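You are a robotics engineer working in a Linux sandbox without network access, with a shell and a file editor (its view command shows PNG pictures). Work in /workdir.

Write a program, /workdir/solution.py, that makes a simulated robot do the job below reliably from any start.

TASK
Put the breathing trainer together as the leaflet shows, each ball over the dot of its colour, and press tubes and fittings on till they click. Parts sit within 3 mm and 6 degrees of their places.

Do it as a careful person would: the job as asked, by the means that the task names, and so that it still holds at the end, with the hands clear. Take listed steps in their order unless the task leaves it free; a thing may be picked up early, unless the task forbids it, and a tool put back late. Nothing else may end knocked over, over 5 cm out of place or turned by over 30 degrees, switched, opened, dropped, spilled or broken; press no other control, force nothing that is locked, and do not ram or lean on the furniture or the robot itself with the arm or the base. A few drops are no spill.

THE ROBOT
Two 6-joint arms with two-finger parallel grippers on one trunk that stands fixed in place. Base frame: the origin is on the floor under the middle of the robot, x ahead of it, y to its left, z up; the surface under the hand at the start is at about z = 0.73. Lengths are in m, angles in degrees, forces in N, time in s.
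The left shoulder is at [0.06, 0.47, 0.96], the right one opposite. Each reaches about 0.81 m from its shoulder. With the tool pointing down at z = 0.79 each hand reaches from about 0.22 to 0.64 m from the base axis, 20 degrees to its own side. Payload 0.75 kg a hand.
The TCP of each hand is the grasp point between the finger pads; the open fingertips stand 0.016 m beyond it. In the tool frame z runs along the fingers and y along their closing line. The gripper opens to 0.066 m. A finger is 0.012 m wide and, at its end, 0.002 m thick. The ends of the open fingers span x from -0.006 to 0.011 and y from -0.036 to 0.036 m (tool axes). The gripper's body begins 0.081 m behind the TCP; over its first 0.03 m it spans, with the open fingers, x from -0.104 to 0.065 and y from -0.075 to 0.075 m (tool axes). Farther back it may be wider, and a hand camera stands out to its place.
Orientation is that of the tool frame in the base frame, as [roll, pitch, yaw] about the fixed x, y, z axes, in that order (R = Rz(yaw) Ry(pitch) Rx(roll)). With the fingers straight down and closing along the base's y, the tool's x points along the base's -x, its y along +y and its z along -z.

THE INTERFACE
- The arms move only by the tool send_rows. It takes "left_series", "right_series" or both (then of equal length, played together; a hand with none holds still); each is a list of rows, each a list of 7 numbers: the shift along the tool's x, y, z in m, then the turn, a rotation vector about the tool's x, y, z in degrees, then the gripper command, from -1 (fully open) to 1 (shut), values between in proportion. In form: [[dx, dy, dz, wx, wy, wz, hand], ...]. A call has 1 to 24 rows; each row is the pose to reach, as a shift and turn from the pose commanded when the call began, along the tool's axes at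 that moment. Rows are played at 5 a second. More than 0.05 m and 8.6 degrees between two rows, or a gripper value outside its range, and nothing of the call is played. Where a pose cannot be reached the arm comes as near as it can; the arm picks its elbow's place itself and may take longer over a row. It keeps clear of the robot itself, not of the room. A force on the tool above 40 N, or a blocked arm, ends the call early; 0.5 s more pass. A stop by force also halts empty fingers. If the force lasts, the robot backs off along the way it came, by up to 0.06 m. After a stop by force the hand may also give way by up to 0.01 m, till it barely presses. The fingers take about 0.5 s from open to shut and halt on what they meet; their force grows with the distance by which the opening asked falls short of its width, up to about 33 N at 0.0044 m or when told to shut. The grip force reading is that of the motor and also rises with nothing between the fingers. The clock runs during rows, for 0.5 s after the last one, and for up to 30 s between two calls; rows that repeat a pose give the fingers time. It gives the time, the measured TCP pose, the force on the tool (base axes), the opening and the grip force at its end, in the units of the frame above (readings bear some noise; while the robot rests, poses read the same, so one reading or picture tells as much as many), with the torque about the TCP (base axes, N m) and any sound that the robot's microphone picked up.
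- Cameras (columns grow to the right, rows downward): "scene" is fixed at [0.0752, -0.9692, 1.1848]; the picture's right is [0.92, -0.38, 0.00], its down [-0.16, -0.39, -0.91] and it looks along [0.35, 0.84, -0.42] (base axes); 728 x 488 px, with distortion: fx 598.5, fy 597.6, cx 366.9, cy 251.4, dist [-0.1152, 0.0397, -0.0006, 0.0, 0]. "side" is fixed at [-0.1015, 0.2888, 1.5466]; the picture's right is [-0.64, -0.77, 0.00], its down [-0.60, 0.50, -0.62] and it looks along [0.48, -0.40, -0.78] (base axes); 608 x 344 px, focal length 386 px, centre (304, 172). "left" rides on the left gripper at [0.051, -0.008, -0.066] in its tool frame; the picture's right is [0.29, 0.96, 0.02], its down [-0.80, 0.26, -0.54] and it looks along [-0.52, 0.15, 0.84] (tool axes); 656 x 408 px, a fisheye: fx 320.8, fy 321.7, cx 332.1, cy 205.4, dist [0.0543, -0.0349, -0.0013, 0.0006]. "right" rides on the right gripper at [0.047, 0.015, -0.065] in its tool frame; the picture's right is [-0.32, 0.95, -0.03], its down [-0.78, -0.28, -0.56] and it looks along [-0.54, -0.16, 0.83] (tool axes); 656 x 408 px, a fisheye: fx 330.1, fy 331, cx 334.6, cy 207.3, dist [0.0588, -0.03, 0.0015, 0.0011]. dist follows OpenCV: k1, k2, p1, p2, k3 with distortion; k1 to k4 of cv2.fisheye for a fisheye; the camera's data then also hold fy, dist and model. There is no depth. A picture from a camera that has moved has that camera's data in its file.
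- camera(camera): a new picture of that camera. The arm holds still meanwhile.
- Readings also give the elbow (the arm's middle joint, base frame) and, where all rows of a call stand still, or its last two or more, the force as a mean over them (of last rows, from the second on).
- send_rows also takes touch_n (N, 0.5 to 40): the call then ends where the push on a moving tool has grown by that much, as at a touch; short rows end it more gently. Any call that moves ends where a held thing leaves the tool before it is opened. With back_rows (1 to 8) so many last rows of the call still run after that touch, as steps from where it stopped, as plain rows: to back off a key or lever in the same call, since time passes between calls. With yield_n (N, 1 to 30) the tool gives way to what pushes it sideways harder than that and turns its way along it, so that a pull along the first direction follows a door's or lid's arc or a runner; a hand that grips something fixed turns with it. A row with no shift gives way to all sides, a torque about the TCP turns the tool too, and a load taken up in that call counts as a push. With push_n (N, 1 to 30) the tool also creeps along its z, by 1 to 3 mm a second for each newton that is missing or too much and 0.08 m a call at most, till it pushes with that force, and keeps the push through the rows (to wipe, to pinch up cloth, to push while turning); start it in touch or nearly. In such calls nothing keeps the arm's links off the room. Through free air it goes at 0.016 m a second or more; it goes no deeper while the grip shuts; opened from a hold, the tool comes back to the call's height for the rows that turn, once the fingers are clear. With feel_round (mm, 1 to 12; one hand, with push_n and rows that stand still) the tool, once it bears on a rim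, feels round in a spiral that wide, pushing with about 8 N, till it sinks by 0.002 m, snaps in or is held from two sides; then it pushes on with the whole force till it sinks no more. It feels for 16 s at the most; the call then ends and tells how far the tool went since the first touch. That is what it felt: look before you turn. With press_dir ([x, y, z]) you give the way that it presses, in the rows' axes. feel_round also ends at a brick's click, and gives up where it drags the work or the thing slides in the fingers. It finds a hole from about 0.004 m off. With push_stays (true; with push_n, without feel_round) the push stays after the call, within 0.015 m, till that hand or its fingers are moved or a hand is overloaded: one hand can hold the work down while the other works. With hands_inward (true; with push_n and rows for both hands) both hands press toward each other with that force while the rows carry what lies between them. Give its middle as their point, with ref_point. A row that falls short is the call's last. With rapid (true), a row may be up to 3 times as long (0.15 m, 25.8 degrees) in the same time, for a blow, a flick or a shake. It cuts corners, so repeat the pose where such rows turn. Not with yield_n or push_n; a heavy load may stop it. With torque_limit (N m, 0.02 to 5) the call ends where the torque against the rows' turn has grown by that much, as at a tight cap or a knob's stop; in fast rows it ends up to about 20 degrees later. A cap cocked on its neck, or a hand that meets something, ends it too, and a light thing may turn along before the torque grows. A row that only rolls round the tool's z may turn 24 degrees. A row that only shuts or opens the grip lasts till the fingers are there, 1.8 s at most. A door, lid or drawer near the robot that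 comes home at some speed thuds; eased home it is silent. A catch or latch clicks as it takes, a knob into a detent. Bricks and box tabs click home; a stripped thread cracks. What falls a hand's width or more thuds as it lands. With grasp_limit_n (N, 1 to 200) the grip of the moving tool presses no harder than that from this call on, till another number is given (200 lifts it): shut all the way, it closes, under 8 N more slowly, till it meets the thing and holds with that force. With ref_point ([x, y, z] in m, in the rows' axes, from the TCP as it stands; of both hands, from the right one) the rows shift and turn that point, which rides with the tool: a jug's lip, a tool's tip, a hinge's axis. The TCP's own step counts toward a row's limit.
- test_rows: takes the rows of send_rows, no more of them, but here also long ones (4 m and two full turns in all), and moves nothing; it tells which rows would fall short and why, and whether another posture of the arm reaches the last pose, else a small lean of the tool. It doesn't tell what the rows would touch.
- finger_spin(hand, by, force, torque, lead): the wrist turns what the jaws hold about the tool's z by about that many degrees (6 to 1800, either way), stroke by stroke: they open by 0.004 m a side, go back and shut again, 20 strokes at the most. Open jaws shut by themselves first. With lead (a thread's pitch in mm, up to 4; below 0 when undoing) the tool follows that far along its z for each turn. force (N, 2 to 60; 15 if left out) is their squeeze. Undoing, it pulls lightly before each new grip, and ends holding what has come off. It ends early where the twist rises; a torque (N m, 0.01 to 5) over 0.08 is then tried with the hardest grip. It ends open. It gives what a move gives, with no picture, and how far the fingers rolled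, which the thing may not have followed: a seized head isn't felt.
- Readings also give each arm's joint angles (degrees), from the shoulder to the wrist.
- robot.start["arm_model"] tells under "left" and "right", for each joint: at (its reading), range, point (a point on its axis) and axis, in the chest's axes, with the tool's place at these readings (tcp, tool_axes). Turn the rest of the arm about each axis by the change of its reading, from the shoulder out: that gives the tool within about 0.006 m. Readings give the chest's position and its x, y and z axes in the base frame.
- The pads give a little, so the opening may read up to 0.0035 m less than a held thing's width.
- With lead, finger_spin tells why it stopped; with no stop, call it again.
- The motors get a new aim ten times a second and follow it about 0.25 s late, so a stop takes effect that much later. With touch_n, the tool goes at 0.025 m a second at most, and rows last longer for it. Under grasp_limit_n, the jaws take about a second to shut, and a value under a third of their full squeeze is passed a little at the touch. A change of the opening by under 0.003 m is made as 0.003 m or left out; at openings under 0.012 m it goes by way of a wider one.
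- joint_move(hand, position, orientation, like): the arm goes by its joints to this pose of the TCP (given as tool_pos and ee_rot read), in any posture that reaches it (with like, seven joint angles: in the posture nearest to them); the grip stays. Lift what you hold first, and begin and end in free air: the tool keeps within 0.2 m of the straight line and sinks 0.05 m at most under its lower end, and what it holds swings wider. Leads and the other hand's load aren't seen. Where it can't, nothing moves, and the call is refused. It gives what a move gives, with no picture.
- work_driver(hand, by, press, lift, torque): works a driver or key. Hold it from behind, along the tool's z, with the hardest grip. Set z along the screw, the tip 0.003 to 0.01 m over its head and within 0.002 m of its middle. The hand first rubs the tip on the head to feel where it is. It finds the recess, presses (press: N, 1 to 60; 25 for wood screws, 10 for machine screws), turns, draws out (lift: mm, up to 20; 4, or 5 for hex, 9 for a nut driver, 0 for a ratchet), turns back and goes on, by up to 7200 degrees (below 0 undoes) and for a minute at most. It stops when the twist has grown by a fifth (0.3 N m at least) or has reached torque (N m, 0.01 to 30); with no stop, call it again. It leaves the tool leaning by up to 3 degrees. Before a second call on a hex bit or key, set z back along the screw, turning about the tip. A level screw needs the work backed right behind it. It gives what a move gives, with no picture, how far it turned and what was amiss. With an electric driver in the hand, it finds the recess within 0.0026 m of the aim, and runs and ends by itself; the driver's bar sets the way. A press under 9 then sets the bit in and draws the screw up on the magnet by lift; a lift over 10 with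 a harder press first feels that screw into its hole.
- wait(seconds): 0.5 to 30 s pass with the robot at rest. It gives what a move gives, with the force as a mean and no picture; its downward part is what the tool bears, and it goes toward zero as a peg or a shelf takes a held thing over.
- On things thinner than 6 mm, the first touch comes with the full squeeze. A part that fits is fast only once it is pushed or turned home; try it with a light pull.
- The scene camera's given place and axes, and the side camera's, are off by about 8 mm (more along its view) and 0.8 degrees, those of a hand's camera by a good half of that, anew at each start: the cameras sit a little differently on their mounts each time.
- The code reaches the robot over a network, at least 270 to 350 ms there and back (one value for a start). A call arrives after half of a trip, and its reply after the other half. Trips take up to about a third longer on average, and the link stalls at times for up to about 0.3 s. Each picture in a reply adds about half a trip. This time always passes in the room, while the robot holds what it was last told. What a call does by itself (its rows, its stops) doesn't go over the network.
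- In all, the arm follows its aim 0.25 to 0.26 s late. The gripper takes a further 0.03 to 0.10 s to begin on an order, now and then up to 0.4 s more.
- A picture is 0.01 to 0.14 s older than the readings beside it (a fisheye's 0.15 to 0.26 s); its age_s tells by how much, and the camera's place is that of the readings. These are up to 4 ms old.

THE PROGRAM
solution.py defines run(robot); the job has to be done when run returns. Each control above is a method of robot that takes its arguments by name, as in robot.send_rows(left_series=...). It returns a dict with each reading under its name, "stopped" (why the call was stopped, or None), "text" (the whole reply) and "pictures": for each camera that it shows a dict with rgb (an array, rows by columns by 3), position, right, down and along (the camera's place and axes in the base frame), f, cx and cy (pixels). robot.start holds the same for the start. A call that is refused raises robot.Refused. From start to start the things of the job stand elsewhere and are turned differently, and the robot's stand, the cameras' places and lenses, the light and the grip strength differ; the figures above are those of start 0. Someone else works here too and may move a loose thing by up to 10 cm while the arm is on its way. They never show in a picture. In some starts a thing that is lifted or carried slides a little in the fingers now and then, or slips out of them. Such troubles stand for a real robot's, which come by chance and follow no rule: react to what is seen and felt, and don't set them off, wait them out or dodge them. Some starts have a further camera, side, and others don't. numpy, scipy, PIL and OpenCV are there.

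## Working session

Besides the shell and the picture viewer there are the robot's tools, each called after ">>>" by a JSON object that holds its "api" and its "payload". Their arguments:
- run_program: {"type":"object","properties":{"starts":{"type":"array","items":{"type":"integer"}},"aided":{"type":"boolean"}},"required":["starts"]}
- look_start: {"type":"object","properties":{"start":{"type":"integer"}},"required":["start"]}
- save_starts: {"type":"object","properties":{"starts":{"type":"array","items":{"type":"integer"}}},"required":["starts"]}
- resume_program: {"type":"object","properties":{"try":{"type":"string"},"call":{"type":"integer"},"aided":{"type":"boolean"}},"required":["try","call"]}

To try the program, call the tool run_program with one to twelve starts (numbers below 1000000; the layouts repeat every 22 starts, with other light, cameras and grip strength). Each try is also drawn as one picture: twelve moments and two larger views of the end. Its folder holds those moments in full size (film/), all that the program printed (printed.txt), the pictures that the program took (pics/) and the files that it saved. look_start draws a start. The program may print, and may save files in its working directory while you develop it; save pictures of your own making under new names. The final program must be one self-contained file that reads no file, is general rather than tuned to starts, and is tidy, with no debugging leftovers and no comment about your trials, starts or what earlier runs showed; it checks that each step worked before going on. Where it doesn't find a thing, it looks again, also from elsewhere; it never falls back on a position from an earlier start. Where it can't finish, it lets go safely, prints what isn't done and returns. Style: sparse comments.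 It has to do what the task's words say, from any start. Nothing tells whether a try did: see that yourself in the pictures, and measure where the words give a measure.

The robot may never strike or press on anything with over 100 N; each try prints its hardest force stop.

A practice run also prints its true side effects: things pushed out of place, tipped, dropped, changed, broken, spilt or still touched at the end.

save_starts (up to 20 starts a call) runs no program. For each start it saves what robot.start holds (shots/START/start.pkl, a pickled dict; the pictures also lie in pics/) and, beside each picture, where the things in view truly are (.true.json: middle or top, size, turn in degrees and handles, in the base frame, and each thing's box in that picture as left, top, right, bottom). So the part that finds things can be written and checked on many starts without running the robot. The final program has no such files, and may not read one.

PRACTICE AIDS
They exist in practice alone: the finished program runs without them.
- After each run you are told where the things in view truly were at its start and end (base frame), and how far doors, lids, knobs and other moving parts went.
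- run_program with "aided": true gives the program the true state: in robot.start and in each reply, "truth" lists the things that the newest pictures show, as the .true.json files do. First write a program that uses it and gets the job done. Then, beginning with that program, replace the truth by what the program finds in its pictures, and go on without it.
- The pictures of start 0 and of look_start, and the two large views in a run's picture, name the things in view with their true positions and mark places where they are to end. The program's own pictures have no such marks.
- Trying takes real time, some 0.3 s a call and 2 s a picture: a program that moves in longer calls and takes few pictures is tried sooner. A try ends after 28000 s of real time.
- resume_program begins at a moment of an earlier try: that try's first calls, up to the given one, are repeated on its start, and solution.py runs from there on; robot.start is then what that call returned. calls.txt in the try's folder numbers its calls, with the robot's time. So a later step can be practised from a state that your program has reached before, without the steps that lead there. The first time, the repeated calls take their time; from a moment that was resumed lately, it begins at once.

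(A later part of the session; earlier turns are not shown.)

```bash
cd /workdir/src; cat g_find.py h_plan.py i_bench.py
```

```text
# ---------------------------------------------------------------- finding the loose parts

BOARD = 5.5 * MM
RESTING = [15 * MM, 15 * MM, 2.5 * MM, 6 * DEG, 6 * DEG, 15 * DEG]
STILL = np.eye(4)[None]


def solid(things):
    return [thing for thing in things if thing[0] is not TUBE]


def lying(shape, z):
    """The ways in which a part rests on its side along x."""
    tilts = {TUBE: [(90, 0)], NECK: [(90, 0)], MOUTHPIECE: [(97, 90), (85, 0)]}.get(shape, [])
    rests = [turn(1, tilt * DEG) @ turn(2, roll * DEG) for tilt, roll in tilts]
    return [shift(*-shape.middle(T)[:2], z - apply(T, shape.size(shape.corners))[:, 2].min()) @ T for T in rests]


def guesses(views, shape, levels, area):
    """Ranked rough poses of the shape, for each way in which it may rest on each level."""
    half, full, ways = np.arange(0, 180, 6) * DEG, np.arange(0, 360, 10) * DEG, []
    for z in levels:
        ways.append(scan(views, shape, shift(0, 0, z), area, half if shape in (HEAD, MOUTHPIECE) else [0.0], 20,
                         z + shape.size(shape.height) if shape in (SEAT, TUBE, MOUTHPIECE) else None))
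        for rest in lying(shape, z):
            ways.append(scan(views, shape, rest, area, half if shape is TUBE else full, 20))
            if shape is TUBE:
                ways.append(scan(views, TUBE_CORE, rest, area, half, 20, cell=3 * MM))
    return [(rank, T) for rank, poses in enumerate(itertools.zip_longest(*ways)) for T in poses if T is not None]


def best_views(views, shape, T, count=4):
    def merit(view):
        eye = view.T[:3, 3] - shape.middle(T)
        return view.shows(apply(T, shape.size(shape.corners[::3]))).mean() ** 2 * unit(eye)[2] / norm(eye)
    ranked = sorted(((merit(v), k) for k, v in enumerate(views)), reverse=True)
    return [views[k] for m, k in ranked[:count] if m > 0.25 * ranked[0][0]]


def inside(shape, T):
    return shape.middle(T) + 4 * MM * np.r_[np.eye(3), -np.eye(3)]


def colour_at(views, P):
    """The median log colour at some points."""
    seen = np.concatenate([sample(v.blurred(0.8), v.pixels(P))[v.shows(P)] for v in views])
    return np.log(np.median(seen, 0) + 5) if len(seen) else np.zeros(3)


def colour_name(colour):
    r, g, b = colour
    if r - g > 0.6 and r - b > 0.5:
        return "red"
    if min(r, g) - b > 0.6 and abs(r - g) < 0.45:
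        return "yellow"
    return "green" if g - r > 0.35 and g - b > 0.1 else None


def colour_order(views, spots):
    """The names of the three colours as they show at three spots."""
    colours = [colour_at(views, p + 2.5 * MM * np.r_[np.eye(3), -np.eye(3)] * [1, 1, 0]) for p in spots]
    return max(itertools.permutations(COLOURS), key=lambda names: sum(unit(COLOURS[n]) @ c for n, c in zip(names, colours)))


def tube_score(views, T):
    """High only where both flanks, the end bands and the tint all show."""
    support, seen = np.zeros(3), np.array([15, 15, 50.0])
    for view in views:
        P, X, step, contrast = outline(view, TUBE, T)
        offset, strength, clear = measure(view, X, step, contrast, 2)
        kind = np.where(contrast.any(1), P[:, :2] @ P[0, :2] > 0, 2)
        support += np.bincount(kind, strength * np.exp(-0.5 * (offset / 0.8) ** 2), 3)
        seen += np.bincount(kind, clear, 3)
    flank, other_flank, bands = support / seen
    return (1.2 + 0.3 * abs(T[2, 2])) * np.cbrt(min(flank, other_flank) * bands * rate(views, TUBE_CORE, T, STILL, 3.5)[0])


def refine(views, shape, T, spread=RESTING, reaches=(7, 5, 3, 2, 2), tilts=()):
    """The best fit from starts near T; a ball has to have its colour, too."""
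    starts = [T]
    if shape is TUBE and abs(T[2, 2]) < 0.5:
        starts = T @ nudges(np.zeros(3), None, None, (8 * MM, 4 * MM), None, None, None)
    elif shape is TUBE:
        starts = T @ nudges(np.zeros(3), (4 * MM, 4 * MM), (4 * MM, 4 * MM), None, None, None, None)
    elif shape in (SEAT, FILTER):
        about = shift(shape.size(0.7 * shape.height * EZ)) @ turn(2, np.arange(0, 360, 60) * DEG)
        starts += [S for tilt in tilts for S in T @ about @ turn(0, tilt) @ inv(about)]
    fits = [Fit(views, shape, start, spread, reaches) for start in starts]
    fit = max(fits, key=lambda f: f.score - 0.2 * angle_between(f.T[:3, 2], T[:3, 2]))
    if isinstance(shape, Ball):
        fit.score *= BALLS.get(colour_name(colour_at(views, inside(shape, fit.T)))) is shape
    return fit


def legibility(views, T):
    """How well the lettering on the head reads if the head lies at T."""
    ink = np.zeros((32, 272), np.float32)
    for word, first, last in LETTERING:
        glyphs = cv2.putText(np.zeros((80, 400), np.uint8), word, (10, 60), cv2.FONT_HERSHEY_SIMPLEX, 2, 255, 8)
        x, y, w, h = cv2.boundingRect(glyphs)
        ink[6:26, 136 + 2 * first:136 + 2 * last] = cv2.resize(glyphs[y:y + h, x:x + w], (2 * (last - first), 20))
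    top = np.stack(np.broadcast_arrays(np.arange(-72, 72, 0.5), np.arange(11, -11, -0.5)[:, None], HEAD.height), -1)
    top = apply(T, HEAD.size(top))

    def detail(image):
        return cv2.GaussianBlur(image, (0, 0), 1.5) - cv2.GaussianBlur(image, (0, 0), 10, sigmaY=1.5)

    seen = [detail(sample(v.blurred(0.3)[..., 0], v.pixels(top))) * cv2.erode(np.float32(v.shows(top)), np.ones((5, 31)))
            for v in views]
    return sum(cv2.matchTemplate(image, detail(ink), cv2.TM_CCORR_NORMED).max() for image in seen)


def overlap(a, b):
    (shape, T), (other, pose) = a, b
    spine = apply(T, shape.size(np.outer(np.linspace(0.15, 0.85, 8) * shape.height, EZ)))
    return other.distance(apply(inv(pose), spine)).min() < 4 * MM


def candidates(views, shape, count, poses, taken):
    """Scored fits from ranked rough poses, going on past the first few until so many are sure."""
    sure = []
    for rank, T in poses:
        if rank >= count + 3 and len(sure) >= count:
            break
        near = [] if any(overlap((shape, T), other) for other in taken + sure * (rank > 2)) else best_views(views, shape, T)
        if near:
            fit = refine(near, shape, T, tilts=[17 * DEG])
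            score = (tube_score(near, fit.T) if shape is TUBE else fit.score) * (1 if len(near) > 1 else 0.75)
            if score > 0.44 and not any(overlap((shape, fit.T), other) for other in sure):
                sure.append((shape, fit.T))
            yield score, shape, fit.T, near


def find_parts(views, wanted, table, area, taken, known=()):
    """Poses for as many of the wanted shapes as show, each in a place of its own; the clear ones come last."""
    found, wanted = [], list(wanted)
    for clear in (False, True):
        fits = []
        for shape in dict.fromkeys(s for s in wanted if (s is TUBE) == clear):
            poses = [(0, T) for s, T in known if s is shape] + guesses(views, shape, [table, table + BOARD], area)
            fits += candidates(views, shape, wanted.count(shape), poses, taken + found)
        for score, shape, T, near in sorted(fits, key=lambda f: -f[0]):
            if shape in wanted and score > 0.37 and not any(overlap((shape, T), other) for other in taken + found):
                if shape is HEAD and legibility(near, T) < legibility(near, T @ turn(2, np.pi)):
                    T = T @ turn(2, np.pi)
                wanted.remove(shape)
                found.append((shape, T))
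        views = [v.without(solid(found)) for v in views]
    return found


def find_fixtures(views, table):
    """The two boards and the leaflet."""
    found = []
    for shape, area in zip(BOARDS, (((0.28, 0.58), (-0.1, 0.34)), ((0.28, 0.6), (-0.54, -0.12)))):
        plate = Shape(shape.pieces[:1], shape.contrast)
        starts = scan(views, plate, shift(0, 0, table), area, np.arange(-36, 37, 2) * DEG, 3, cell=3 * MM)
        fits = [Fit(views, plate, T, [10 * MM, 10 * MM, MM, 0.2 * DEG, 0.2 * DEG, 3 * DEG], (5, 3, 2)) for T in starts]
        found += [(shape, f.T) for f in sorted(fits, key=lambda f: -f.score)[:1] if f.score > 0.3]
    T = shift(0.61, -0.13, table) @ turn(2, -np.pi / 2) @ turn(0, 60 * DEG) @ shift(0, 0.1485, 0)
    moves = nudges(T[:3, 3], (0.13, 0.01), (0.225, 0.0125), None, None, None, (16 * DEG, 4 * DEG))
    T = moves[rate(views, LEAFLET, T, moves, 6.0).argmax()] @ T
    fit = Fit(views, LEAFLET, T, [20 * MM, 20 * MM, 3 * MM, 0.3 * DEG, DEG, 4 * DEG], (9, 6, 4, 3))
    return found + [(LEAFLET, fit.T) if fit.score > 0.35 else UNSEEN[1]]


# ---------------------------------------------------------------- planning

STAND = Shape([Piece(740, 835, 400, 900, corner=0, at=(-208, 0))], ANY, scale=1.0), np.eye(4)
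UNSEEN = [(Shape([Piece(0, 855, 900, corner=0)], ANY, scale=1.0), np.eye(4)),
          (Shape([Piece(-50, 0, 170, 900, corner=0)], ANY, scale=1.0), shift(0.58, 0, 0.87) @ turn(1, -60 * DEG))]
OTHER_HAND = Shape([Piece(-85, 0, 34, 68, corner=0, top=(8, 38)), Piece(-155, -70, 95, 80, corner=30, at=(-24, 0)),
                    Piece(-260, -150, 42)], ANY, scale=1.0)
FOREARM = Shape([Piece(0, 300, 45)], ANY, scale=1.0)
PALM = np.array([*[(x, y, -101, 22) for x in (-17, 9) for y in (-60, -30, 0, 30, 60)],
                 *[(x, y, z, r) for x, z, r in ((51, -85, 18), (-90, -122, 23), (-98, -138, 23)) for y in (-10, 10)],
                 (35, 0, -105, 20), (-58, 0, -128, 26), *[(-4, 0, -z, 35) for z in (135, 175, 215, 245)]]) * MM
SIGHT = np.array([0, -0.27, 1])
LIFTS = np.array([0, 12, 35, 70]) * MM


def soft(x, hard, easy):
    """A cost that is zero from `easy` up, one at `hard`, and endless below."""
    return np.where(x >= hard, np.clip((easy - x) / (easy - hard), 0, 1) ** 2, np.inf)


def strain(q):
    """Cost of a posture near a joint limit, a stretched elbow or a straight wrist."""
    limits = soft(np.minimum(q - JOINT_LOW, JOINT_HIGH - q), 4 * DEG, 16 * DEG).sum(-1)
    wrist = np.abs(q[..., 4])
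    return (limits + soft(q[..., 2], 36 * DEG, 62 * DEG) + soft(wrist, 10 * DEG, 30 * DEG)
            + soft(-wrist, -102 * DEG, -92 * DEG) + soft(-np.abs(q[..., 3]), -np.pi, -0.5))


def hand_spheres(gap):
    fingers = []
    for depth in (0, 6, 13, 21, 30, 40, 52, 62, 72, 85):
        x0, x1, *ys = (np.interp(depth, list(FINGER), column) for column in np.transpose(list(FINGER.values())))
        fingers += [(x * MM, side * (gap / 2 + y * MM), -depth * MM, 0)
                    for x in np.linspace(x0, x1, 2 + int((x1 - x0) / 14)) for y in ys for side in (1, -1)]
    return np.r_[fingers, PALM]


def part_spheres(shape, T):
    P = [(p.low + (p.high - p.low) * u)[::2] for p in shape.pieces for u in np.linspace(0, 1, 2 + int(np.ptp(p.z) / 20))]
    sole = shape.pieces[0]
    P = np.concatenate(P + [sole.low[::2] * [1, u, 1] for u in np.arange(0, 0.9, 14 / sole.half[0, 1])])
    return np.c_[apply(T, shape.size(P)), np.zeros(len(P))]


class Space:
    """The table and the things that a hand has to keep off."""

    def __init__(self, table, things):
        self.table, self.things = table, [STAND, *things]

    def clearance(self, T, spheres, far=40 * MM):
        P = apply(T.reshape(-1, 4, 4), spheres[:, :3])
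        r = np.broadcast_to(spheres[:, 3], P.shape[:2])
        d = np.minimum(P[..., 2] - r - self.table, far)
        for shape, pose in self.things:
            box = apply(pose, shape.size(shape.corners))
            low, high = box.min(0) - far, box.max(0) + far
            near = P[..., 2] - r < high[2]
            for k in (0, 1):
                near &= (P[..., k] + r > low[k]) & (P[..., k] - r < high[k])
            d[near] = np.minimum(d[near], shape.distance(apply(inv(pose), P[near])) - r[near])
        return d.min(1).reshape(T.shape[:-2])

    def descent(self, arm, T, spheres, lifts=LIFTS):
        """Cost of coming straight down to each pose, and the posture at the bottom."""
        path = shift(np.outer(lifts, EZ))[:, None] @ T.reshape(-1, 4, 4)
        Q = arm.postures(path)
        cost = strain(Q).max(0) + soft(-np.abs(np.diff(Q, axis=0)).max((0, -1)), -40 * DEG, -20 * DEG)
        q, cost = Q[0, np.arange(len(cost)), cost.argmin(1)], cost.min(1)
        for lifted in path:
            ok = np.isfinite(cost)
            cost[ok] += soft(self.clearance(lifted[ok], spheres, 10 * MM), 0, 7 * MM) * 1.5
        return cost.reshape(T.shape[:-2]), q.reshape(*T.shape[:-2], 6)

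    def hidden(self, eyes, point):
        """From 0 to 1, how nearly something stands between each eye and the point."""
        rays = point + unit(eyes - point)[:, None] * np.arange(0.03, 0.2, 0.012)[:, None]
        return np.clip(1 - self.clearance(shift(rays), np.zeros((1, 4))).min(1) / (10 * MM), 0, 1)

    def viewpoint(self, arm, point, distances, dislike):
        """A posture that has the point in the clear part of the hand's picture, or None; `dislike` rates camera places."""
        round_, lean, far = (a.ravel() for a in np.meshgrid(np.arange(0, 360, 20) * DEG, np.arange(3, 65, 10) * DEG, distances))
        eyes = shift(point) @ turn(2, round_) @ turn(1, np.pi + lean) @ shift(np.outer(far, -EZ))
        sight = along(arm.eye[:3, 3], arm.eye[:3, :3] @ SIGHT, EX)
        T = eyes[:, None] @ turn(2, np.arange(0, 360, 20) * DEG) @ inv(sight)
        Q = arm.postures(T)
        cost = strain(Q) + np.nan_to_num(0.1 * np.abs(Q - arm.q).sum(-1) + 0.3 * np.abs(Q[..., 5]))
        cost += dislike(eyes[:, :3, 3])[:, None, None]
        ok = np.isfinite(cost).any(-1)
        cost[ok] += soft(self.clearance(T[ok], hand_spheres(WIDEST)), 20 * MM, 35 * MM)[:, None]
        best = np.unravel_index(cost.argmin(), cost.shape)
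        return Q[best] if np.isfinite(cost[best]) else None

    def passable(self, arm, route, spheres):
        path = np.concatenate([np.linspace(a, b, int(np.abs(b - a).max() / (2 * DEG)) + 2) for a, b in zip(route, route[1:])])
        T = arm.pose(path)
        room = self.clearance(T, spheres)
        gone = np.r_[0, np.cumsum(norm(np.diff(T[:, :3, 3], axis=0), axis=1))]
        wanted = np.minimum(room[0] + 0.15 * gone, room[-1] + 0.15 * (gone[-1] - gone))
        return (room > np.minimum(wanted - 4 * MM, 22 * MM)).all()

    def route(self, arm, goal, spheres):
        """Postures to pass through on the way to the goal."""
        start, up = arm.q, -np.eye(6)[1] * DEG
        options = [[]]
        for a in (6, 12, 20, 30):
            options += [[(start + goal) / 2 + 1.5 * a * up], [goal + a * up], [start + a * up]]
            options += [[start + a * up, goal + b * up] for b in (6, 12, 20, 30)]
        dice = np.random.default_rng(0)
        for _ in range(150):
            options.append([q + dice.normal(size=6) * [5, 8, 10, 15, 15, 15] * DEG + 15 * up for q in (start, goal)])
        for vias in options:
            if all(np.isfinite(strain(q)) for q in vias) and self.passable(arm, [start, *vias, goal], spheres):
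                return [*vias, goal]
        raise Trouble("no free way for the hand")


def grips(shape, upright):
    """Hand poses on a part, by height and tilt along the first axis and by turn along the second, and a cost for each row."""
    hold = HOLDS[shape]
    tilts = np.arange(-50, 51, 10) if upright else np.r_[np.arange(-110, -29, 10), np.arange(30, 111, 10)]
    rank, tilt = (a.ravel() for a in np.meshgrid(range(len(hold.heights)), tilts * DEG))
    G = shift(shape.size(np.outer(np.take(hold.heights, rank), EZ))) @ turn(1, np.pi + tilt) @ shift(0, 0, hold.depth * MM)
    spins = {HEAD: [0, 180], MOUTHPIECE: [0, 90, 180, 270]}.get(shape, range(0, 360, 15))
    return shift(shape.size([*hold.at, 0])) @ turn(2, np.array(spins) * DEG) @ G[:, None], 0.37 * tilt ** 2 + 0.2 * rank ** 2


def likenesses(shape):
    """The turns of a part that leave it looking the same."""
    if shape in (HEAD, BASE):
        return np.eye(4)[None]
    spins = turn(2, np.arange(0, 360, 180 if shape is MOUTHPIECE else 15) * DEG)
    if isinstance(shape, Ball):
        middle = shift(shape.middle(np.eye(4)))
        return (middle @ spins[:, None] @ turn(1, np.arange(-60, 61, 15) * DEG) @ inv(middle)).reshape(-1, 4, 4)
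    return spins


# ---------------------------------------------------------------- moving and looking

class Bench:
    """The two arms and what is known to stand on the table; things are pairs of a shape and a pose."""

    def __init__(self, robot):
        self.robot = robot
        self.arms = [Arm(robot, side) for side in ("left", "right")]
        self.table, self.base = 0.73, None
        self.fixtures, self.loose, self.fitted = list(UNSEEN), [], []
        self.shunned, self.handled, self.settled = [], False, 0
        self.dice = np.random.default_rng(0)

    def trainer(self, base=None):
        base = self.base if base is None else base
        if base is None or any(arm.held and arm.held[0] is BASE for arm in self.arms):
            return []
        return [(BASE, base), *[(shape, base @ home) for shape, home in self.fitted]]

    def on_table(self, T):
        return shift(*T[:2, 3], self.table) @ turn(2, yaw_of(T))

    def clicks(self):
        return sum(arm.clicks for arm in self.arms)

    def other(self, arm):
        return self.arms[arm is self.arms[0]]

    def space(self, arm=None, but=None):
        """What this arm has to keep off; with no arm given, what is on the table."""
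        things = self.fixtures + self.loose + self.trainer()
        if arm:
            other = self.other(arm)
            things += [(OTHER_HAND, other.pose()), (FOREARM, other.root @ chain(other.q)[0])]
            things += [(other.held[0], other.pose() @ other.held[1])] if other.held else []
        return Space(self.table, [t for t in things if t[1] is not but])

    def swing(self, arm, q, halvings=4):
        try:
            arm.swing(q)
        except self.robot.Refused:
            if not halvings:
                raise
            self.swing(arm, (arm.q + q) / 2, halvings - 1)
            self.swing(arm, q, halvings - 1)
        if arm.stopped:
            raise Trouble("a move was stopped")

    def travel(self, arm, goal):
        if not np.isfinite(goal).all():
            raise Trouble("out of reach")
        spheres = hand_spheres(arm.gap)
        for q in self.space(arm).route(arm, goal, np.r_[spheres, part_spheres(*arm.held)] if arm.held else spheres):
            self.swing(arm, q)

    @staticmethod
    def parked(arm):
        return np.abs(arm.q - arm.rest).max() < 4 * DEG

    def park(self, arm):
        if not self.parked(arm):
            self.travel(arm, arm.rest)

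    def picture(self, arm):
        arm.note(self.robot.wait(seconds=0.5))
        arm.check_grip()
        return View(self.robot.camera(camera=arm.side)["pictures"][arm.side], arm)

    def look(self, arm, sights):
        """Pictures of (point, distance, direction) sights, one by one, as far as the arm can get them."""
        self.park(self.other(arm))
        for point, distance, way in sights:
            q = self.space(arm).viewpoint(arm, point, distance, lambda eyes: 3 * angle_between(point - eyes, np.array(way)))
            if q is not None:
                self.travel(arm, q)
                arm.open(WIDEST)
                yield self.picture(arm)

    def look_round(self, arm, point, distance, leans):
        """Pictures of a point, leaning by so much along and across the arm's reach."""
        return self.look(arm, [(point, distance, arm.outward(point, *lean) - EZ) for lean in leans])
```

```bash
cd /workdir/src; cat j_scout.py k_carry.py
```

```text
# ---------------------------------------------------------------- finding and measuring

SURVEY = {"left": [(0.33, 0.27), (0.55, 0.30), (0.46, 0.15), (0.60, 0.08), (0.33, 0.02)],
          "right": [(0.32, -0.44), (0.50, -0.42), (0.50, -0.17), (0.33, -0.17)]}
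AREAS = {"left": ((0.19, 0.75), (-0.3, 0.5)), "right": ((0.19, 0.68), (-0.62, 0.1))}
TABLE = (0.19, 0.8), (-0.62, 0.56)
STOCK = {"left": [SEAT] * 3 + [TUBE] * 3 + list(BALLS.values()), "right": [HEAD, FILTER, NECK, MOUTHPIECE]}
STANDING = [3 * MM, 3 * MM, 1.5 * MM, 0.3 * DEG, 0.3 * DEG, 2 * DEG]
GRIPPED = [1.5 * MM, 0.4 * MM, 1.5 * MM, 0.8 * DEG, 3 * DEG, 0.8 * DEG]


def facing(view, thing, others):
    """The view without the solid things that stand in front of this one."""
    def distance(shape, T):
        return np.inf if shape is BASE else norm(shape.middle(T) - view.T[:3, 3])
    return view.without([other for other in solid(others) if distance(*other) < distance(*thing)])


def grip_doubt(hand, shape, held):
    """How a part may have moved in the fingers, its roll about its own axis included."""
    roll = doubt(hand @ held, [0] * 5 + [4 * DEG * (shape is MOUTHPIECE)])
    return doubt(hand @ shift(0, 0, -HOLDS[shape].depth * MM), GRIPPED) + roll


def levelled(shape, T):
    """The pose set upright if it nearly is."""
    if angle_between(T[:3, 2], EZ) > (2 if shape is HEAD else 7) * DEG:
        return T
    return along(shape.middle(T), EZ, T[:3, 0]) @ shift(-shape.middle(np.eye(4)))


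class Scout(Bench):
    def overview(self, arm, scatter):
        spots = SURVEY[arm.side] + self.dice.normal(size=2) * scatter
        return list(self.look(arm, [(np.r_[at, self.table], 0.34, (0.1, 0, -1)) for at in spots]))

    def survey(self, scatter):
        """Calibrates both arms on the base and finds everything; gives the colours of the dots."""
        views = []
        for arm in self.arms:
            views += [self.picture(arm)] + self.overview(arm, scatter)
            find_eye(arm, [v for v in views if v.arm is arm])
            for view in views:
                view.place()
            fit = next(filter(None, (sight_base(v, self.table) for v in reversed(views))), None)
            if not fit:
                raise Trouble("the base is not in sight")
            views += self.look_round(arm, raised(fit.T, 30 * MM)[:3, 3], 0.25, ((0, 0), (0.7, 0), (0.4, 0.6), (0.4, -0.6)))
        sightings = [Sighting(v, fit) for v, fit in ((v, sight_base(v, self.table)) for v in views) if fit]
        dots = [colour_order([s.view], apply(s.T, BASE.size(np.c_[DOTS, [PLATE] * 3]))) for s in sightings]
        self.table, self.base = calibrate(self.arms, sightings)
        for view in views:
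            view.place()
        self.fixtures = find_fixtures([v.without(self.trainer()) for v in views], self.table)
        for arm in reversed(self.arms):
            missing = self.take_stock([v for v in views if v.arm is arm], STOCK[arm.side], AREAS[arm.side])
            for _ in range(2):
                missing = missing and self.take_stock(self.overview(arm, 0.03), missing, AREAS[arm.side])
        return max(dots, key=dots.count)

    def unfitted(self, shape):
        return sum(stock.count(shape) for stock in STOCK.values()) - sum(s is shape for s, _ in self.fitted)

    def take_stock(self, views, shapes, area):
        """Finds the loose parts of these shapes anew; gives the shapes of which some do not show."""
        wanted = [shape for shape in dict.fromkeys(shapes) for _ in range(self.unfitted(shape))]
        screens = [STAND, *[t for t in self.fixtures if t[0] is LEAFLET], *solid(self.trainer())]
        rest = [t for t in self.loose if t[0] not in shapes]
        self.loose = rest + find_parts([v.without(screens) for v in views], wanted, self.table, area, self.trainer() + rest, self.loose)
        mark_('stock', loose=self.loose)
        return [shape for shape in shapes if sum(s is shape for s, _ in self.loose) < self.unfitted(shape)]

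    def assembly(self):
        return Assembly([(BASE, np.eye(4)), *self.fitted], [SEAT, *BALLS.values()])

    def sight_trainer(self, view, T):
        """The trainer's fit near T, or None."""
        shape = self.assembly()
        moves = nudges(BASE.middle(T), (12 * MM, 3 * MM), (12 * MM, 3 * MM), None, None, None, (6 * DEG, 2 * DEG))
        fit = max((Fit([view], shape, S, STANDING, (7, 4, 3, 2, 2), prior=self.on_table(S))
                   for S in (T, moves[rate([view], shape, T, moves, 4.0).argmax()] @ T)), key=lambda f: f.score)
        mark_('base', shape=BASE, T0=T, T=fit.T, score=fit.score, seen=fit.seen, arm=view.arm, fitted=self.fitted)
        return fit if fit.score > 0.38 and fit.support > 30 else None

    def find_base(self, arm):
        levels = [PLATE] + [134] * (not self.unfitted(HEAD))
        for view in self.look_round(arm, raised(self.base, 50 * MM)[:3, 3], 0.3, ((0.2, 0), (0.6, 0.5), (0.6, -0.5))):
            area = np.add.outer(self.base[:2, 3], [-0.14, 0.14])
            starts = [T for z in levels for T in scan([view], self.assembly(), shift(0, 0, self.table), area,
                                                      np.arange(0, 360, 5) * DEG, 3, self.table + BASE.size(z), 3 * MM)]
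            fits = [fit for fit in (self.sight_trainer(view, T) for T in [self.base, *starts]) if fit and fit.support > 60]
            if any(fit.score > 0.47 for fit in fits):
                self.base = max(fits, key=lambda f: f.score).T
                return
        raise Trouble("the base is not in sight")

    def sight_part(self, view, shape, T):
        """The pose of a resting part near T."""
        if view.shows(apply(T, shape.size(shape.corners))).mean() < 0.35:
            return T
        long_ = shape in (BASE, HEAD) or abs(T[2, 2]) < 0.7
        moves = nudges(shape.middle(T), (10 * MM, 2 * MM), (10 * MM, 2 * MM), None, None, None, long_ and (6 * DEG, 3 * DEG))
        fits = [refine([view], shape, S, [5 * MM, 5 * MM, 1.5 * MM, 2 * DEG, 2 * DEG, 10 * DEG])
                for S in (T, moves[rate([view], shape, T, moves, 3.0).argmax()] @ T)]
        fit = fits[int(fits[1].score > fits[0].score + 0.03)]
        mark_('sight', shape=shape, T0=T, T=fit.T, score=fit.score, seen=fit.seen, arm=view.arm)
        if fit.score < (0.2 if shape is SEAT else 0.27):
            raise Trouble("the part is no longer there")
        return levelled(shape, fit.T)

    def sight_held(self, arm, view):
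        """Updates how the part lies in the fingers; earlier pictures of this grip count unless it has slid."""
        shape, held = arm.held
        view, pivot = view.riding(), -HOLDS[shape].depth * MM * EZ

        def settled(views, T):
            doubts = [2 * grip_doubt(shift(-pivot), shape, T)]
            bundle = Bundle([(v, shape, T, [1]) for v in views], pivot, doubts, (9, 6, 4, 3, 2, 2))
            return bundle.score, bundle.move([1]) @ T

        def best(views, starts):
            return max((settled(views, T) for T in starts), key=lambda fit: fit[0] - 3 * norm((fit[1] - held)[:3, 3]))

        kept = settled([view], held)[0]
        slides = nudges(pivot, (12 * MM, 2 * MM), None, (12 * MM, 2 * MM), None, (24 * DEG, 3 * DEG), None)
        twists = nudges(pivot, None, None, None, (5 * DEG, 5 * DEG), None, (5 * DEG, 5 * DEG)) if kept < 0.3 else STILL
        rolls = turn(2, np.array([-45, 45, 90] if shape is MOUTHPIECE else []) * DEG)
        rivals = [S @ T for T in [*twists @ held, *held @ rolls] for S in slides[np.argsort(-rate([view], shape, T, slides, 4.0))[:9:4]]]
        lengthwise = shift(np.outer([0, -1, 1, -2, 2], 3.6 * MM * EZ))
        score, rival = best([view], best([view], rivals)[1] @ lengthwise)
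        arm.looks = [view] if score > 1.2 * kept + 0.06 else [*arm.looks[-2:], view]
        if len(arm.looks) > 1 or score > kept + 0.04:
            rival = best(arm.looks, [*held @ lengthwise, rival])[1]
        else:
            rival = held
        score, T = settled([view], rival)
        mark_('held', shape=shape, T0=held, T=T, score=score, seen=round(kept, 2), arm=arm)
        if score > 0.22:
            arm.held = shape, T

    def post_observer(self, arm, joint, views):
        """Brings the free hand's camera to where it adds most to these views of a joint."""
        other, aim = self.other(arm), 0.6 * joint + 0.4 * raised(self.base, 20 * MM)[:3, 3]
        space = self.space(other)
        space.things.append((OTHER_HAND, shift(joint - (arm.pose() @ arm.held[1])[:3, 3] - 15 * MM * EZ) @ arm.pose()))

        def across(eyes):
            rays = unit(eyes - joint)
            return np.eye(3) - rays[..., None] * rays[..., None, :]

        def dislike(eyes):
            spread = inv(sum(across(v.T[:3, 3]) for v in views) + across(eyes) + 0.15 * np.eye(3))
            labels = np.mean([space.hidden(eyes, p) for p in apply(self.base, BASE.size(np.c_[DOTS, [PLATE] * 3]))], 0)
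            stale = sum(angle_between(eyes - joint, v.T[:3, 3] - joint) < 30 * DEG for v in views)
            return spread[:, 0, 0] + spread[:, 1, 1] + 2.5 * space.hidden(eyes, joint) + labels + stale + 15 * norm(eyes - aim, axis=1)

        q = space.viewpoint(other, aim, (0.21, 0.25, 0.3), dislike)
        if q is not None:
            self.travel(other, q)
            other.open(WIDEST)

    def observe(self, arm, joint, thing, views, count):
        """Views from the free hand, each placed by the base, until there are so many in all."""
        other, tried, good = self.other(arm), list(views), []
        hand = [apply(arm.pose(), P) for P in (*finger_hulls(arm.gap), PALM[:10, :3] * [1.8, 1.3, 0.9])]
        while len(views + good) < count and len(tried) < count + 1:
            if len(tried) > len(views) or self.parked(other):
                self.post_observer(arm, joint, tried)
            view = self.picture(other).cover(*hand)
            fit = self.sight_trainer(view.without(solid([thing])), self.base)
            tried.append(view)
            if fit:
                view.T = self.base @ inv(fit.T) @ view.T
                good.append(view)
        return good

    def align(self, arm, joint, count):
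        """Measures the held part against the trainer, from so many directions; the joint is given on the base."""
        own = self.picture(arm)
        self.sight_held(arm, own)
        shape, pose = thing = arm.held[0], arm.pose() @ arm.held[1]
        fit = self.sight_trainer(own.without(solid([thing])), self.base)
        self.base = fit.T if fit else self.base
        useful = fit and own.shows(apply(pose, shape.size(shape.pieces[0].low))).mean() > 0.15
        others = self.observe(arm, apply(self.base, joint), thing, [own] if useful else [], count)
        if not fit and not others:
            raise Trouble("the base is no longer there")
        pivot, terms = pose[:3, 3], []
        grip, hand, *cameras = np.eye(2 + len(others))
        for view, camera in zip([own, *others], [-hand, *cameras]):
            terms.append((facing(view, thing, self.trainer()), *thing, camera + grip + hand))
            if fit or view is not own:
                terms.append((view.without(solid([thing])), self.assembly(), self.base, camera))
        start = np.zeros(6 * len(grip))
        if not fit:
            moves = nudges(pivot, (10 * MM, MM), (10 * MM, MM), (2 * MM, 2 * MM), None, None, None)
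            start[6:9] = moves[rate([facing(v, thing, self.trainer()) for v in others], shape, pose, moves, 2.5).argmax(), :3, 3]
        doubts = [grip_doubt(shift(-pivot) @ arm.pose(), *arm.held), *[doubt(np.eye(4), STANDING)] * (len(grip) - 1)]
        bundle = Bundle(terms, pivot, doubts, (6, 4, 3, 2, 2), start)
        mark_('joint', shape=shape, T0=pose, T=bundle.move(grip + hand) @ pose, arm=arm, base=self.base, fitted=self.fitted, x=bundle.x, after=bundle.move(-hand) @ self.base, tally=[t for t, term in zip(bundle.tally, terms) if term[2] is pose], cams=[(v.arm.side, v.index, inv(bundle.move(c)) @ v.T) for v, c in zip([own, *others], [-hand, *cameras])])
        arm.held = shape, inv(arm.pose()) @ bundle.move(grip) @ pose
        self.base = bundle.move(-hand) @ self.base

    def shows_home(self, view, shape, home):
        """Whether a view shows the part in its place."""
        base = self.sight_trainer(view.without(solid([(shape, self.base @ home)])), self.base)
        if not base:
            return False
        T = base.T @ home
        view = facing(view, (shape, T), self.trainer(base.T))
        if isinstance(shape, Ball):
            mark_('home', shape=shape, T0=T, T=T, score=0, seen=colour_at([view], inside(shape, T)), arm=view.arm)
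            return BALLS.get(colour_name(colour_at([view], inside(shape, T)))) is shape
        fit = Fit([view], shape, raised(T, 2 * MM), [MM, MM, 2 * MM, DEG, DEG, DEG], (5, 3, 2, 2))
        score = tube_score([view], fit.T) if shape is TUBE else fit.score
        mark_('home', shape=shape, T0=T, T=fit.T, score=score, seen=fit.seen, arm=view.arm)
        return score > 0.3 and norm((fit.T - T)[:3, 3] * [1, 1, 0.5]) < 3.5 * MM

    def at_home(self, arm, shape, home):
        """Whether the part is in its place, as seen from where the hands are or else from round about."""
        point = shape.middle(self.base @ home)
        views = itertools.chain((self.picture(a) for a in self.arms if not self.parked(a)),
                                self.look_round(arm, point, 0.2, ((0.7, 0), (0.5, 0.6), (0.5, -0.6))))
        return any(self.shows_home(view, shape, home) for view in views)


# ---------------------------------------------------------------- picking up and putting down

Plan = namedtuple("Plan", "cost arm thing pose grip gap", defaults=[np.inf] + [None] * 5)
SLACK = 7 * MM
GIVE = 1.5 * MM


def width_of(shape):
    return shape.size(HOLDS[shape].width)


def unseen(arm, grip):
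    """Cost of a grip that leaves the part's lower end out of the hand's picture."""
    _, y, z = apply(inv(arm.eye) @ inv(grip), np.zeros(3))
    return 1.5 * np.clip((abs(np.arctan2(y, z)) - 24 * DEG) / (10 * DEG), 0, 1)


class Carrier(Scout):
    def options(self, arm, thing):
        """The ways in which an arm can pick a thing up, the cheapest first."""
        shape, pose = thing
        upright, space, plans = pose[2, 2] > 0.7, self.space(), []
        G, dislike = grips(shape, upright)
        flipped = pose @ shift(0, 0, shape.size(shape.height)) @ turn(0, np.pi)
        for end in [pose, flipped] if shape is TUBE and not upright else [pose]:
            T = end @ G
            lean = (angle_between(T[..., :3, 2], -EZ) / (50 * DEG)) ** 2 + (T[..., 2, 1] / 0.35) ** 2
            for S in self.shunned:
                lean += 1.5 * np.exp(-np.square((T - S) * [1.2, 1.2, 1.2, 40]).sum((-1, -2)))
            gaps = np.minimum(width_of(shape) + np.array([16, 9]) * MM, WIDEST)
            cost = np.full((*lean.shape, 2), np.inf)
            for n, gap in enumerate(gaps):
                cost[lean < 4, n] = lean[lean < 4] + 0.5 * n + space.descent(arm, raised(T[lean < 4], GIVE), hand_spheres(gap))[0]
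            for k, row in enumerate(cost + dislike[:, None, None]):
                for j in np.argsort(row.min(1))[:1 if len(likenesses(shape)) > 2 else 6]:
                    if np.isfinite(row[j].min()):
                        plans.append(Plan(row[j].min(), arm, thing, end, G[k, j], gaps[row[j].argmin()]))
        return sorted(plans, key=lambda plan: plan.cost)

    def placing(self, arm, shape, grip, goal, but=None):
        """The cheapest of the like poses in which the part can be set down: cost, the part's pose and the posture."""
        poses = goal @ likenesses(shape)
        T = poses @ grip
        cost, q = self.space(but=but).descent(arm, T, hand_spheres(width_of(shape) + SLACK - 2 * MM))
        cost += 0.3 * (angle_between(T[:, :3, 2], -EZ) / (60 * DEG)) ** 2 + 0.03 * np.nan_to_num(np.abs(q[:, 5]))
        k = cost.argmin()
        return cost[k], poses[k], q[k]

    def choose(self, things, goal):
        """The cheapest plan to bring one of these things to the goal."""
        best = Plan()
        for plan in sorted((p for arm in self.arms for t in things for p in self.options(arm, t)), key=lambda p: p.cost):
            (shape, pose), cost = plan.thing, plan.cost + unseen(plan.arm, plan.grip)
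            if cost < best.cost:
                cost += self.placing(plan.arm, shape, plan.grip, goal, pose)[0]
                best = plan._replace(cost=cost) if cost < best.cost else best
        return best

    def vantage(self, arm, hand, point):
        """The pose above a grip from which the camera has a point best in view."""
        moves = nudges(np.zeros(3), (60 * MM, 15 * MM), (60 * MM, 15 * MM), (15 * MM, 15 * MM), None, None, None)
        T = moves @ raised(hand, LIFTS[-1])
        cost = (angle_between(apply(inv(T @ arm.eye), point[None])[:, 0], SIGHT) / (14 * DEG)) ** 2
        cost += np.square(moves[:, :3, 3] / (45 * MM)).sum(1)
        cost += np.minimum(self.space().descent(arm, T, hand_spheres(WIDEST), np.array([-12, 0]) * MM)[0], 1000)
        return T[cost.argmin()] if cost.min() < 1000 else raised(hand, LIFTS[-1])

    def pick(self, plan):
        _, arm, thing, pose, grip, gap = plan
        shape = thing[0]
        self.park(self.other(arm))
        self.shunned.append(pose @ grip)
        q = self.space().descent(arm, raised(pose @ grip, GIVE), hand_spheres(gap))[1]
        self.travel(arm, arm.solve(self.vantage(arm, pose @ grip, shape.middle(pose)), q))
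        arm.open(WIDEST)
        pose = self.sight_part(self.picture(arm), shape, pose)
        arm.open(gap)
        self.travel(arm, arm.solve(raised(pose @ grip, 32 * MM)))
        pose = self.sight_part(self.picture(arm), shape, pose)
        arm.lower(raised(pose @ grip, 16 * MM), 1.5 * MM)
        for _ in range(2):
            arm.glide(pose @ grip, free=False, touch_n=9)
            miss = (arm.pose() - pose @ grip)[:3, 3]
            if not 2.2 * MM < norm(miss) < 5 * MM:
                break
        mark_('down', T=pose @ grip, arm=arm)
        if norm(miss) > 5 * MM:
            raise Trouble("something is in the way of the fingers")
        held = centred(shape, inv(arm.pose()) @ pose, grip)
        arm.open(0)
        mark_('shut', arm=arm)
        if not (0.3 if shape is MOUTHPIECE else 0.55) * width_of(shape) < arm.gap < width_of(shape) + 3 * MM:
            arm.open(gap)
            raise Trouble("the grip missed")
        arm.held, arm.looks, self.handled = (shape, held), [], True
        self.loose = [t for t in self.loose if t is not thing]
        self.shunned.pop()
        arm.rise(40 * MM)
        self.sight_held(arm, self.picture(arm))

    def set_down(self, arm, pose, q):
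        shape = arm.held[0]
        self.travel(arm, arm.solve(raised(pose @ inv(arm.held[1]), 35 * MM), q))
        self.sight_held(arm, self.picture(arm))
        arm.glide(raised(pose @ inv(arm.held[1]), 12 * MM))
        arm.glide(raised(pose @ inv(arm.held[1]), -2 * MM), free=False, touch_n=9)
        arm.release(2 * SLACK)
        arm.rise(LIFTS[-1])
        return shape, pose

    def off_table(self, P):
        """How far points lie outside the part of the table that is known to be there."""
        things = self.fixtures[:-1] + self.loose + self.trainer()
        hull = ConvexHull(np.concatenate([apply(T, shape.size(shape.corners))[:, :2] for shape, T in things])).equations
        return (P[..., :2] @ hull[:, :2].T + hull[:, 2]).max(-1)

    def free_spots(self, radius):
        """Level spots on the boards and the table with that much room round them."""
        P = np.stack(np.meshgrid(np.arange(0.27, 0.56, 0.02), np.arange(-0.46, 0.34, 0.02), [0, BASE.size(6)]), -1).reshape(-1, 3)
        P = P[self.off_table(P) < -radius] + self.table * EZ
        disc = np.array([(r * np.cos(t), r * np.sin(t), 0, 0) for r in np.linspace(0, radius, 5) for t in np.arange(0, 6.2, 0.3)])
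        room = self.space().clearance(shift(P[:, None] + disc[:, :3] + 8 * MM * EZ), np.zeros((1, 4)))
        return P[(np.abs(room - 8 * MM) < 1.5 * MM).all(1)]

    def put_aside(self, arm, goal):
        """Sets the held part down so that a new grip can best bring it to the goal."""
        shape, grip = arm.held[0], inv(arm.held[1])
        rests = [(np.eye(4), 0.3), *[(rest, 0) for rest in lying(shape, 0)[:1]]]
        choices = []
        for rest, cost in rests:
            spots = self.free_spots(norm(apply(rest, shape.size(shape.corners))[:, :2], axis=1).max() + 3 * MM)
            spots = sorted(spots, key=lambda p: abs(norm((p - arm.shoulder[:3, 3])[:2]) - 0.42))[:9:4]
            yaws = [0] if rest[2, 2] > 0.7 and len(likenesses(shape)) > 2 else range(0, 360, 30)
            for spot, yaw in itertools.product(spots, yaws):
                more, pose, q = self.placing(arm, shape, grip, shift(spot) @ turn(2, yaw * DEG) @ rest)
                choices.append((cost + more, pose, q))
        best = np.inf, None
        for cost, pose, q in sorted(choices, key=lambda c: c[0])[:24]:
            if cost < best[0]:
                cost += min(self.choose([(shape, pose)], goal).cost, 20)
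                best = (cost, pose, q) if cost < best[0] else best
        mark_('aside', cost=best[0])
        if best[1] is None:
            raise Trouble("there is no place to put the part down")
        self.park(self.other(arm))
        self.loose.append(self.set_down(arm, *best[1:]))

    def fetch(self, shape, goal):
        """Gets a part into a hand that can bring it to the goal, by way of a new grip if need be; gives that arm."""
        for limit in (3.5, 5, np.inf):
            things = [t for t in self.loose if t[0] is shape]
            if not things:
                raise Trouble("the part is not in sight")
            plan = self.choose(things, goal)
            mark_('choose', cost=plan.cost)
            if plan.cost < limit:
                self.pick(plan)
                return plan.arm
            plan = min((p for arm in self.arms for t in things for p in self.options(arm, t)), key=lambda p: p.cost, default=None)
            if not plan:
                break
            self.pick(plan)
            self.put_aside(plan.arm, goal)
        raise Trouble("no hand can get at the part")

    def awkward(self, T):
        """How hard it would be to build the trainer with its base at these poses."""
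        left, right = (arm.shoulder[:2, 3] for arm in self.arms)
        collars = apply(T, BASE.size(np.c_[COLLARS, [0] * 3]))[..., :2]
        fittings = apply(T, BASE.size([(*SPIGOT_AT, 0), (0, POST_AT[1], 0)]))[..., :2]
        far = np.maximum(norm(collars - left, axis=-1).max(-1), norm(fittings - right, axis=-1).max(-1))
        near = np.minimum(collars[..., 0].min(-1), fittings[..., 0].min(-1))
        return ((np.maximum(far - 0.57, 0) / 0.06) ** 2 + (np.maximum(0.29 - near, 0) / 0.04) ** 2
                + (np.maximum(np.abs(wrap(yaw_of(T) - 40 * DEG)) - 20 * DEG, 0) / (30 * DEG)) ** 2)

    def base_spots(self):
        """Free places for the base and their costs, the best first."""
        x, y, yaw = (a.ravel() for a in np.meshgrid(np.arange(0.28, 0.52, 0.01), np.arange(-0.26, 0.1, 0.01), np.arange(-70, 151, 10) * DEG))
        T = shift(np.c_[x, y, np.full(len(x), self.table)]) @ turn(2, yaw)
        cost = self.awkward(T) + soft(-self.off_table(apply(T, BASE.size(BASE.pieces[0].low[::4]))).max(1), -10 * MM, 0)
        ok = np.isfinite(cost)
        spheres = part_spheres(Shape(BASE.pieces[:1]), np.eye(4))
        cost[ok] += soft(Space(0, self.fixtures + self.loose).clearance(T[ok], spheres), 6 * MM, 25 * MM)
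        order = np.argsort(cost)[:np.isfinite(cost).sum()]
        keep = np.unique(np.r_[np.arange(40), np.geomspace(40, 3000, 80)].astype(int))
        return T[order[keep[keep < len(order)]]], cost[order[keep[keep < len(order)]]]

    def shift_base(self):
        """Carries the base by its post to where both hands can work on it, unless it is well enough where it is."""
        spots, costs = self.base_spots()
        best = self.awkward(self.base) - 0.7, None, None
        for plan in (p for arm in self.arms for p in self.options(arm, (BASE, self.base)) if len(spots)):
            space = Space(self.table, self.fixtures + self.loose)
            total = plan.cost + costs + space.descent(plan.arm, spots @ plan.grip, hand_spheres(plan.gap))[0]
            if total.min() < best[0]:
                best = total.min(), plan, spots[total.argmin()]
        _, plan, spot = best
        mark_('shift', now=self.awkward(self.base), then=best[0], T0=self.base, T=spot)
        if plan:
            self.pick(plan)
            try:
                self.set_down(plan.arm, spot, space.descent(plan.arm, spot @ plan.grip, hand_spheres(plan.gap))[1])
            finally:
                self.base = self.on_table(plan.arm.pose() @ inv(plan.grip))
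                self.put_down_here(plan.arm)
            self.find_base(plan.arm)
        self.settled = self.awkward(self.base)

    def put_down_here(self, arm):
        if arm.held:
            lowest = apply(arm.pose(), part_spheres(*arm.held)[:, :3])[:, 2].min()
            arm.glide(raised(arm.pose(), self.table - lowest), free=False, touch_n=9)
            arm.release(2 * SLACK)
            arm.rise(LIFTS[-1])


def centred(shape, held, grip):
    """The part's pose in the hand once the closing fingers have centred and squared it."""
    depth = HOLDS[shape].depth * MM
    at = apply(held @ grip, -depth * EZ)
    return shift(at * [1, 0, 1]) @ turn(1, to_twist(held @ grip)[4]) @ shift(0, 0, depth) @ inv(grip)
```

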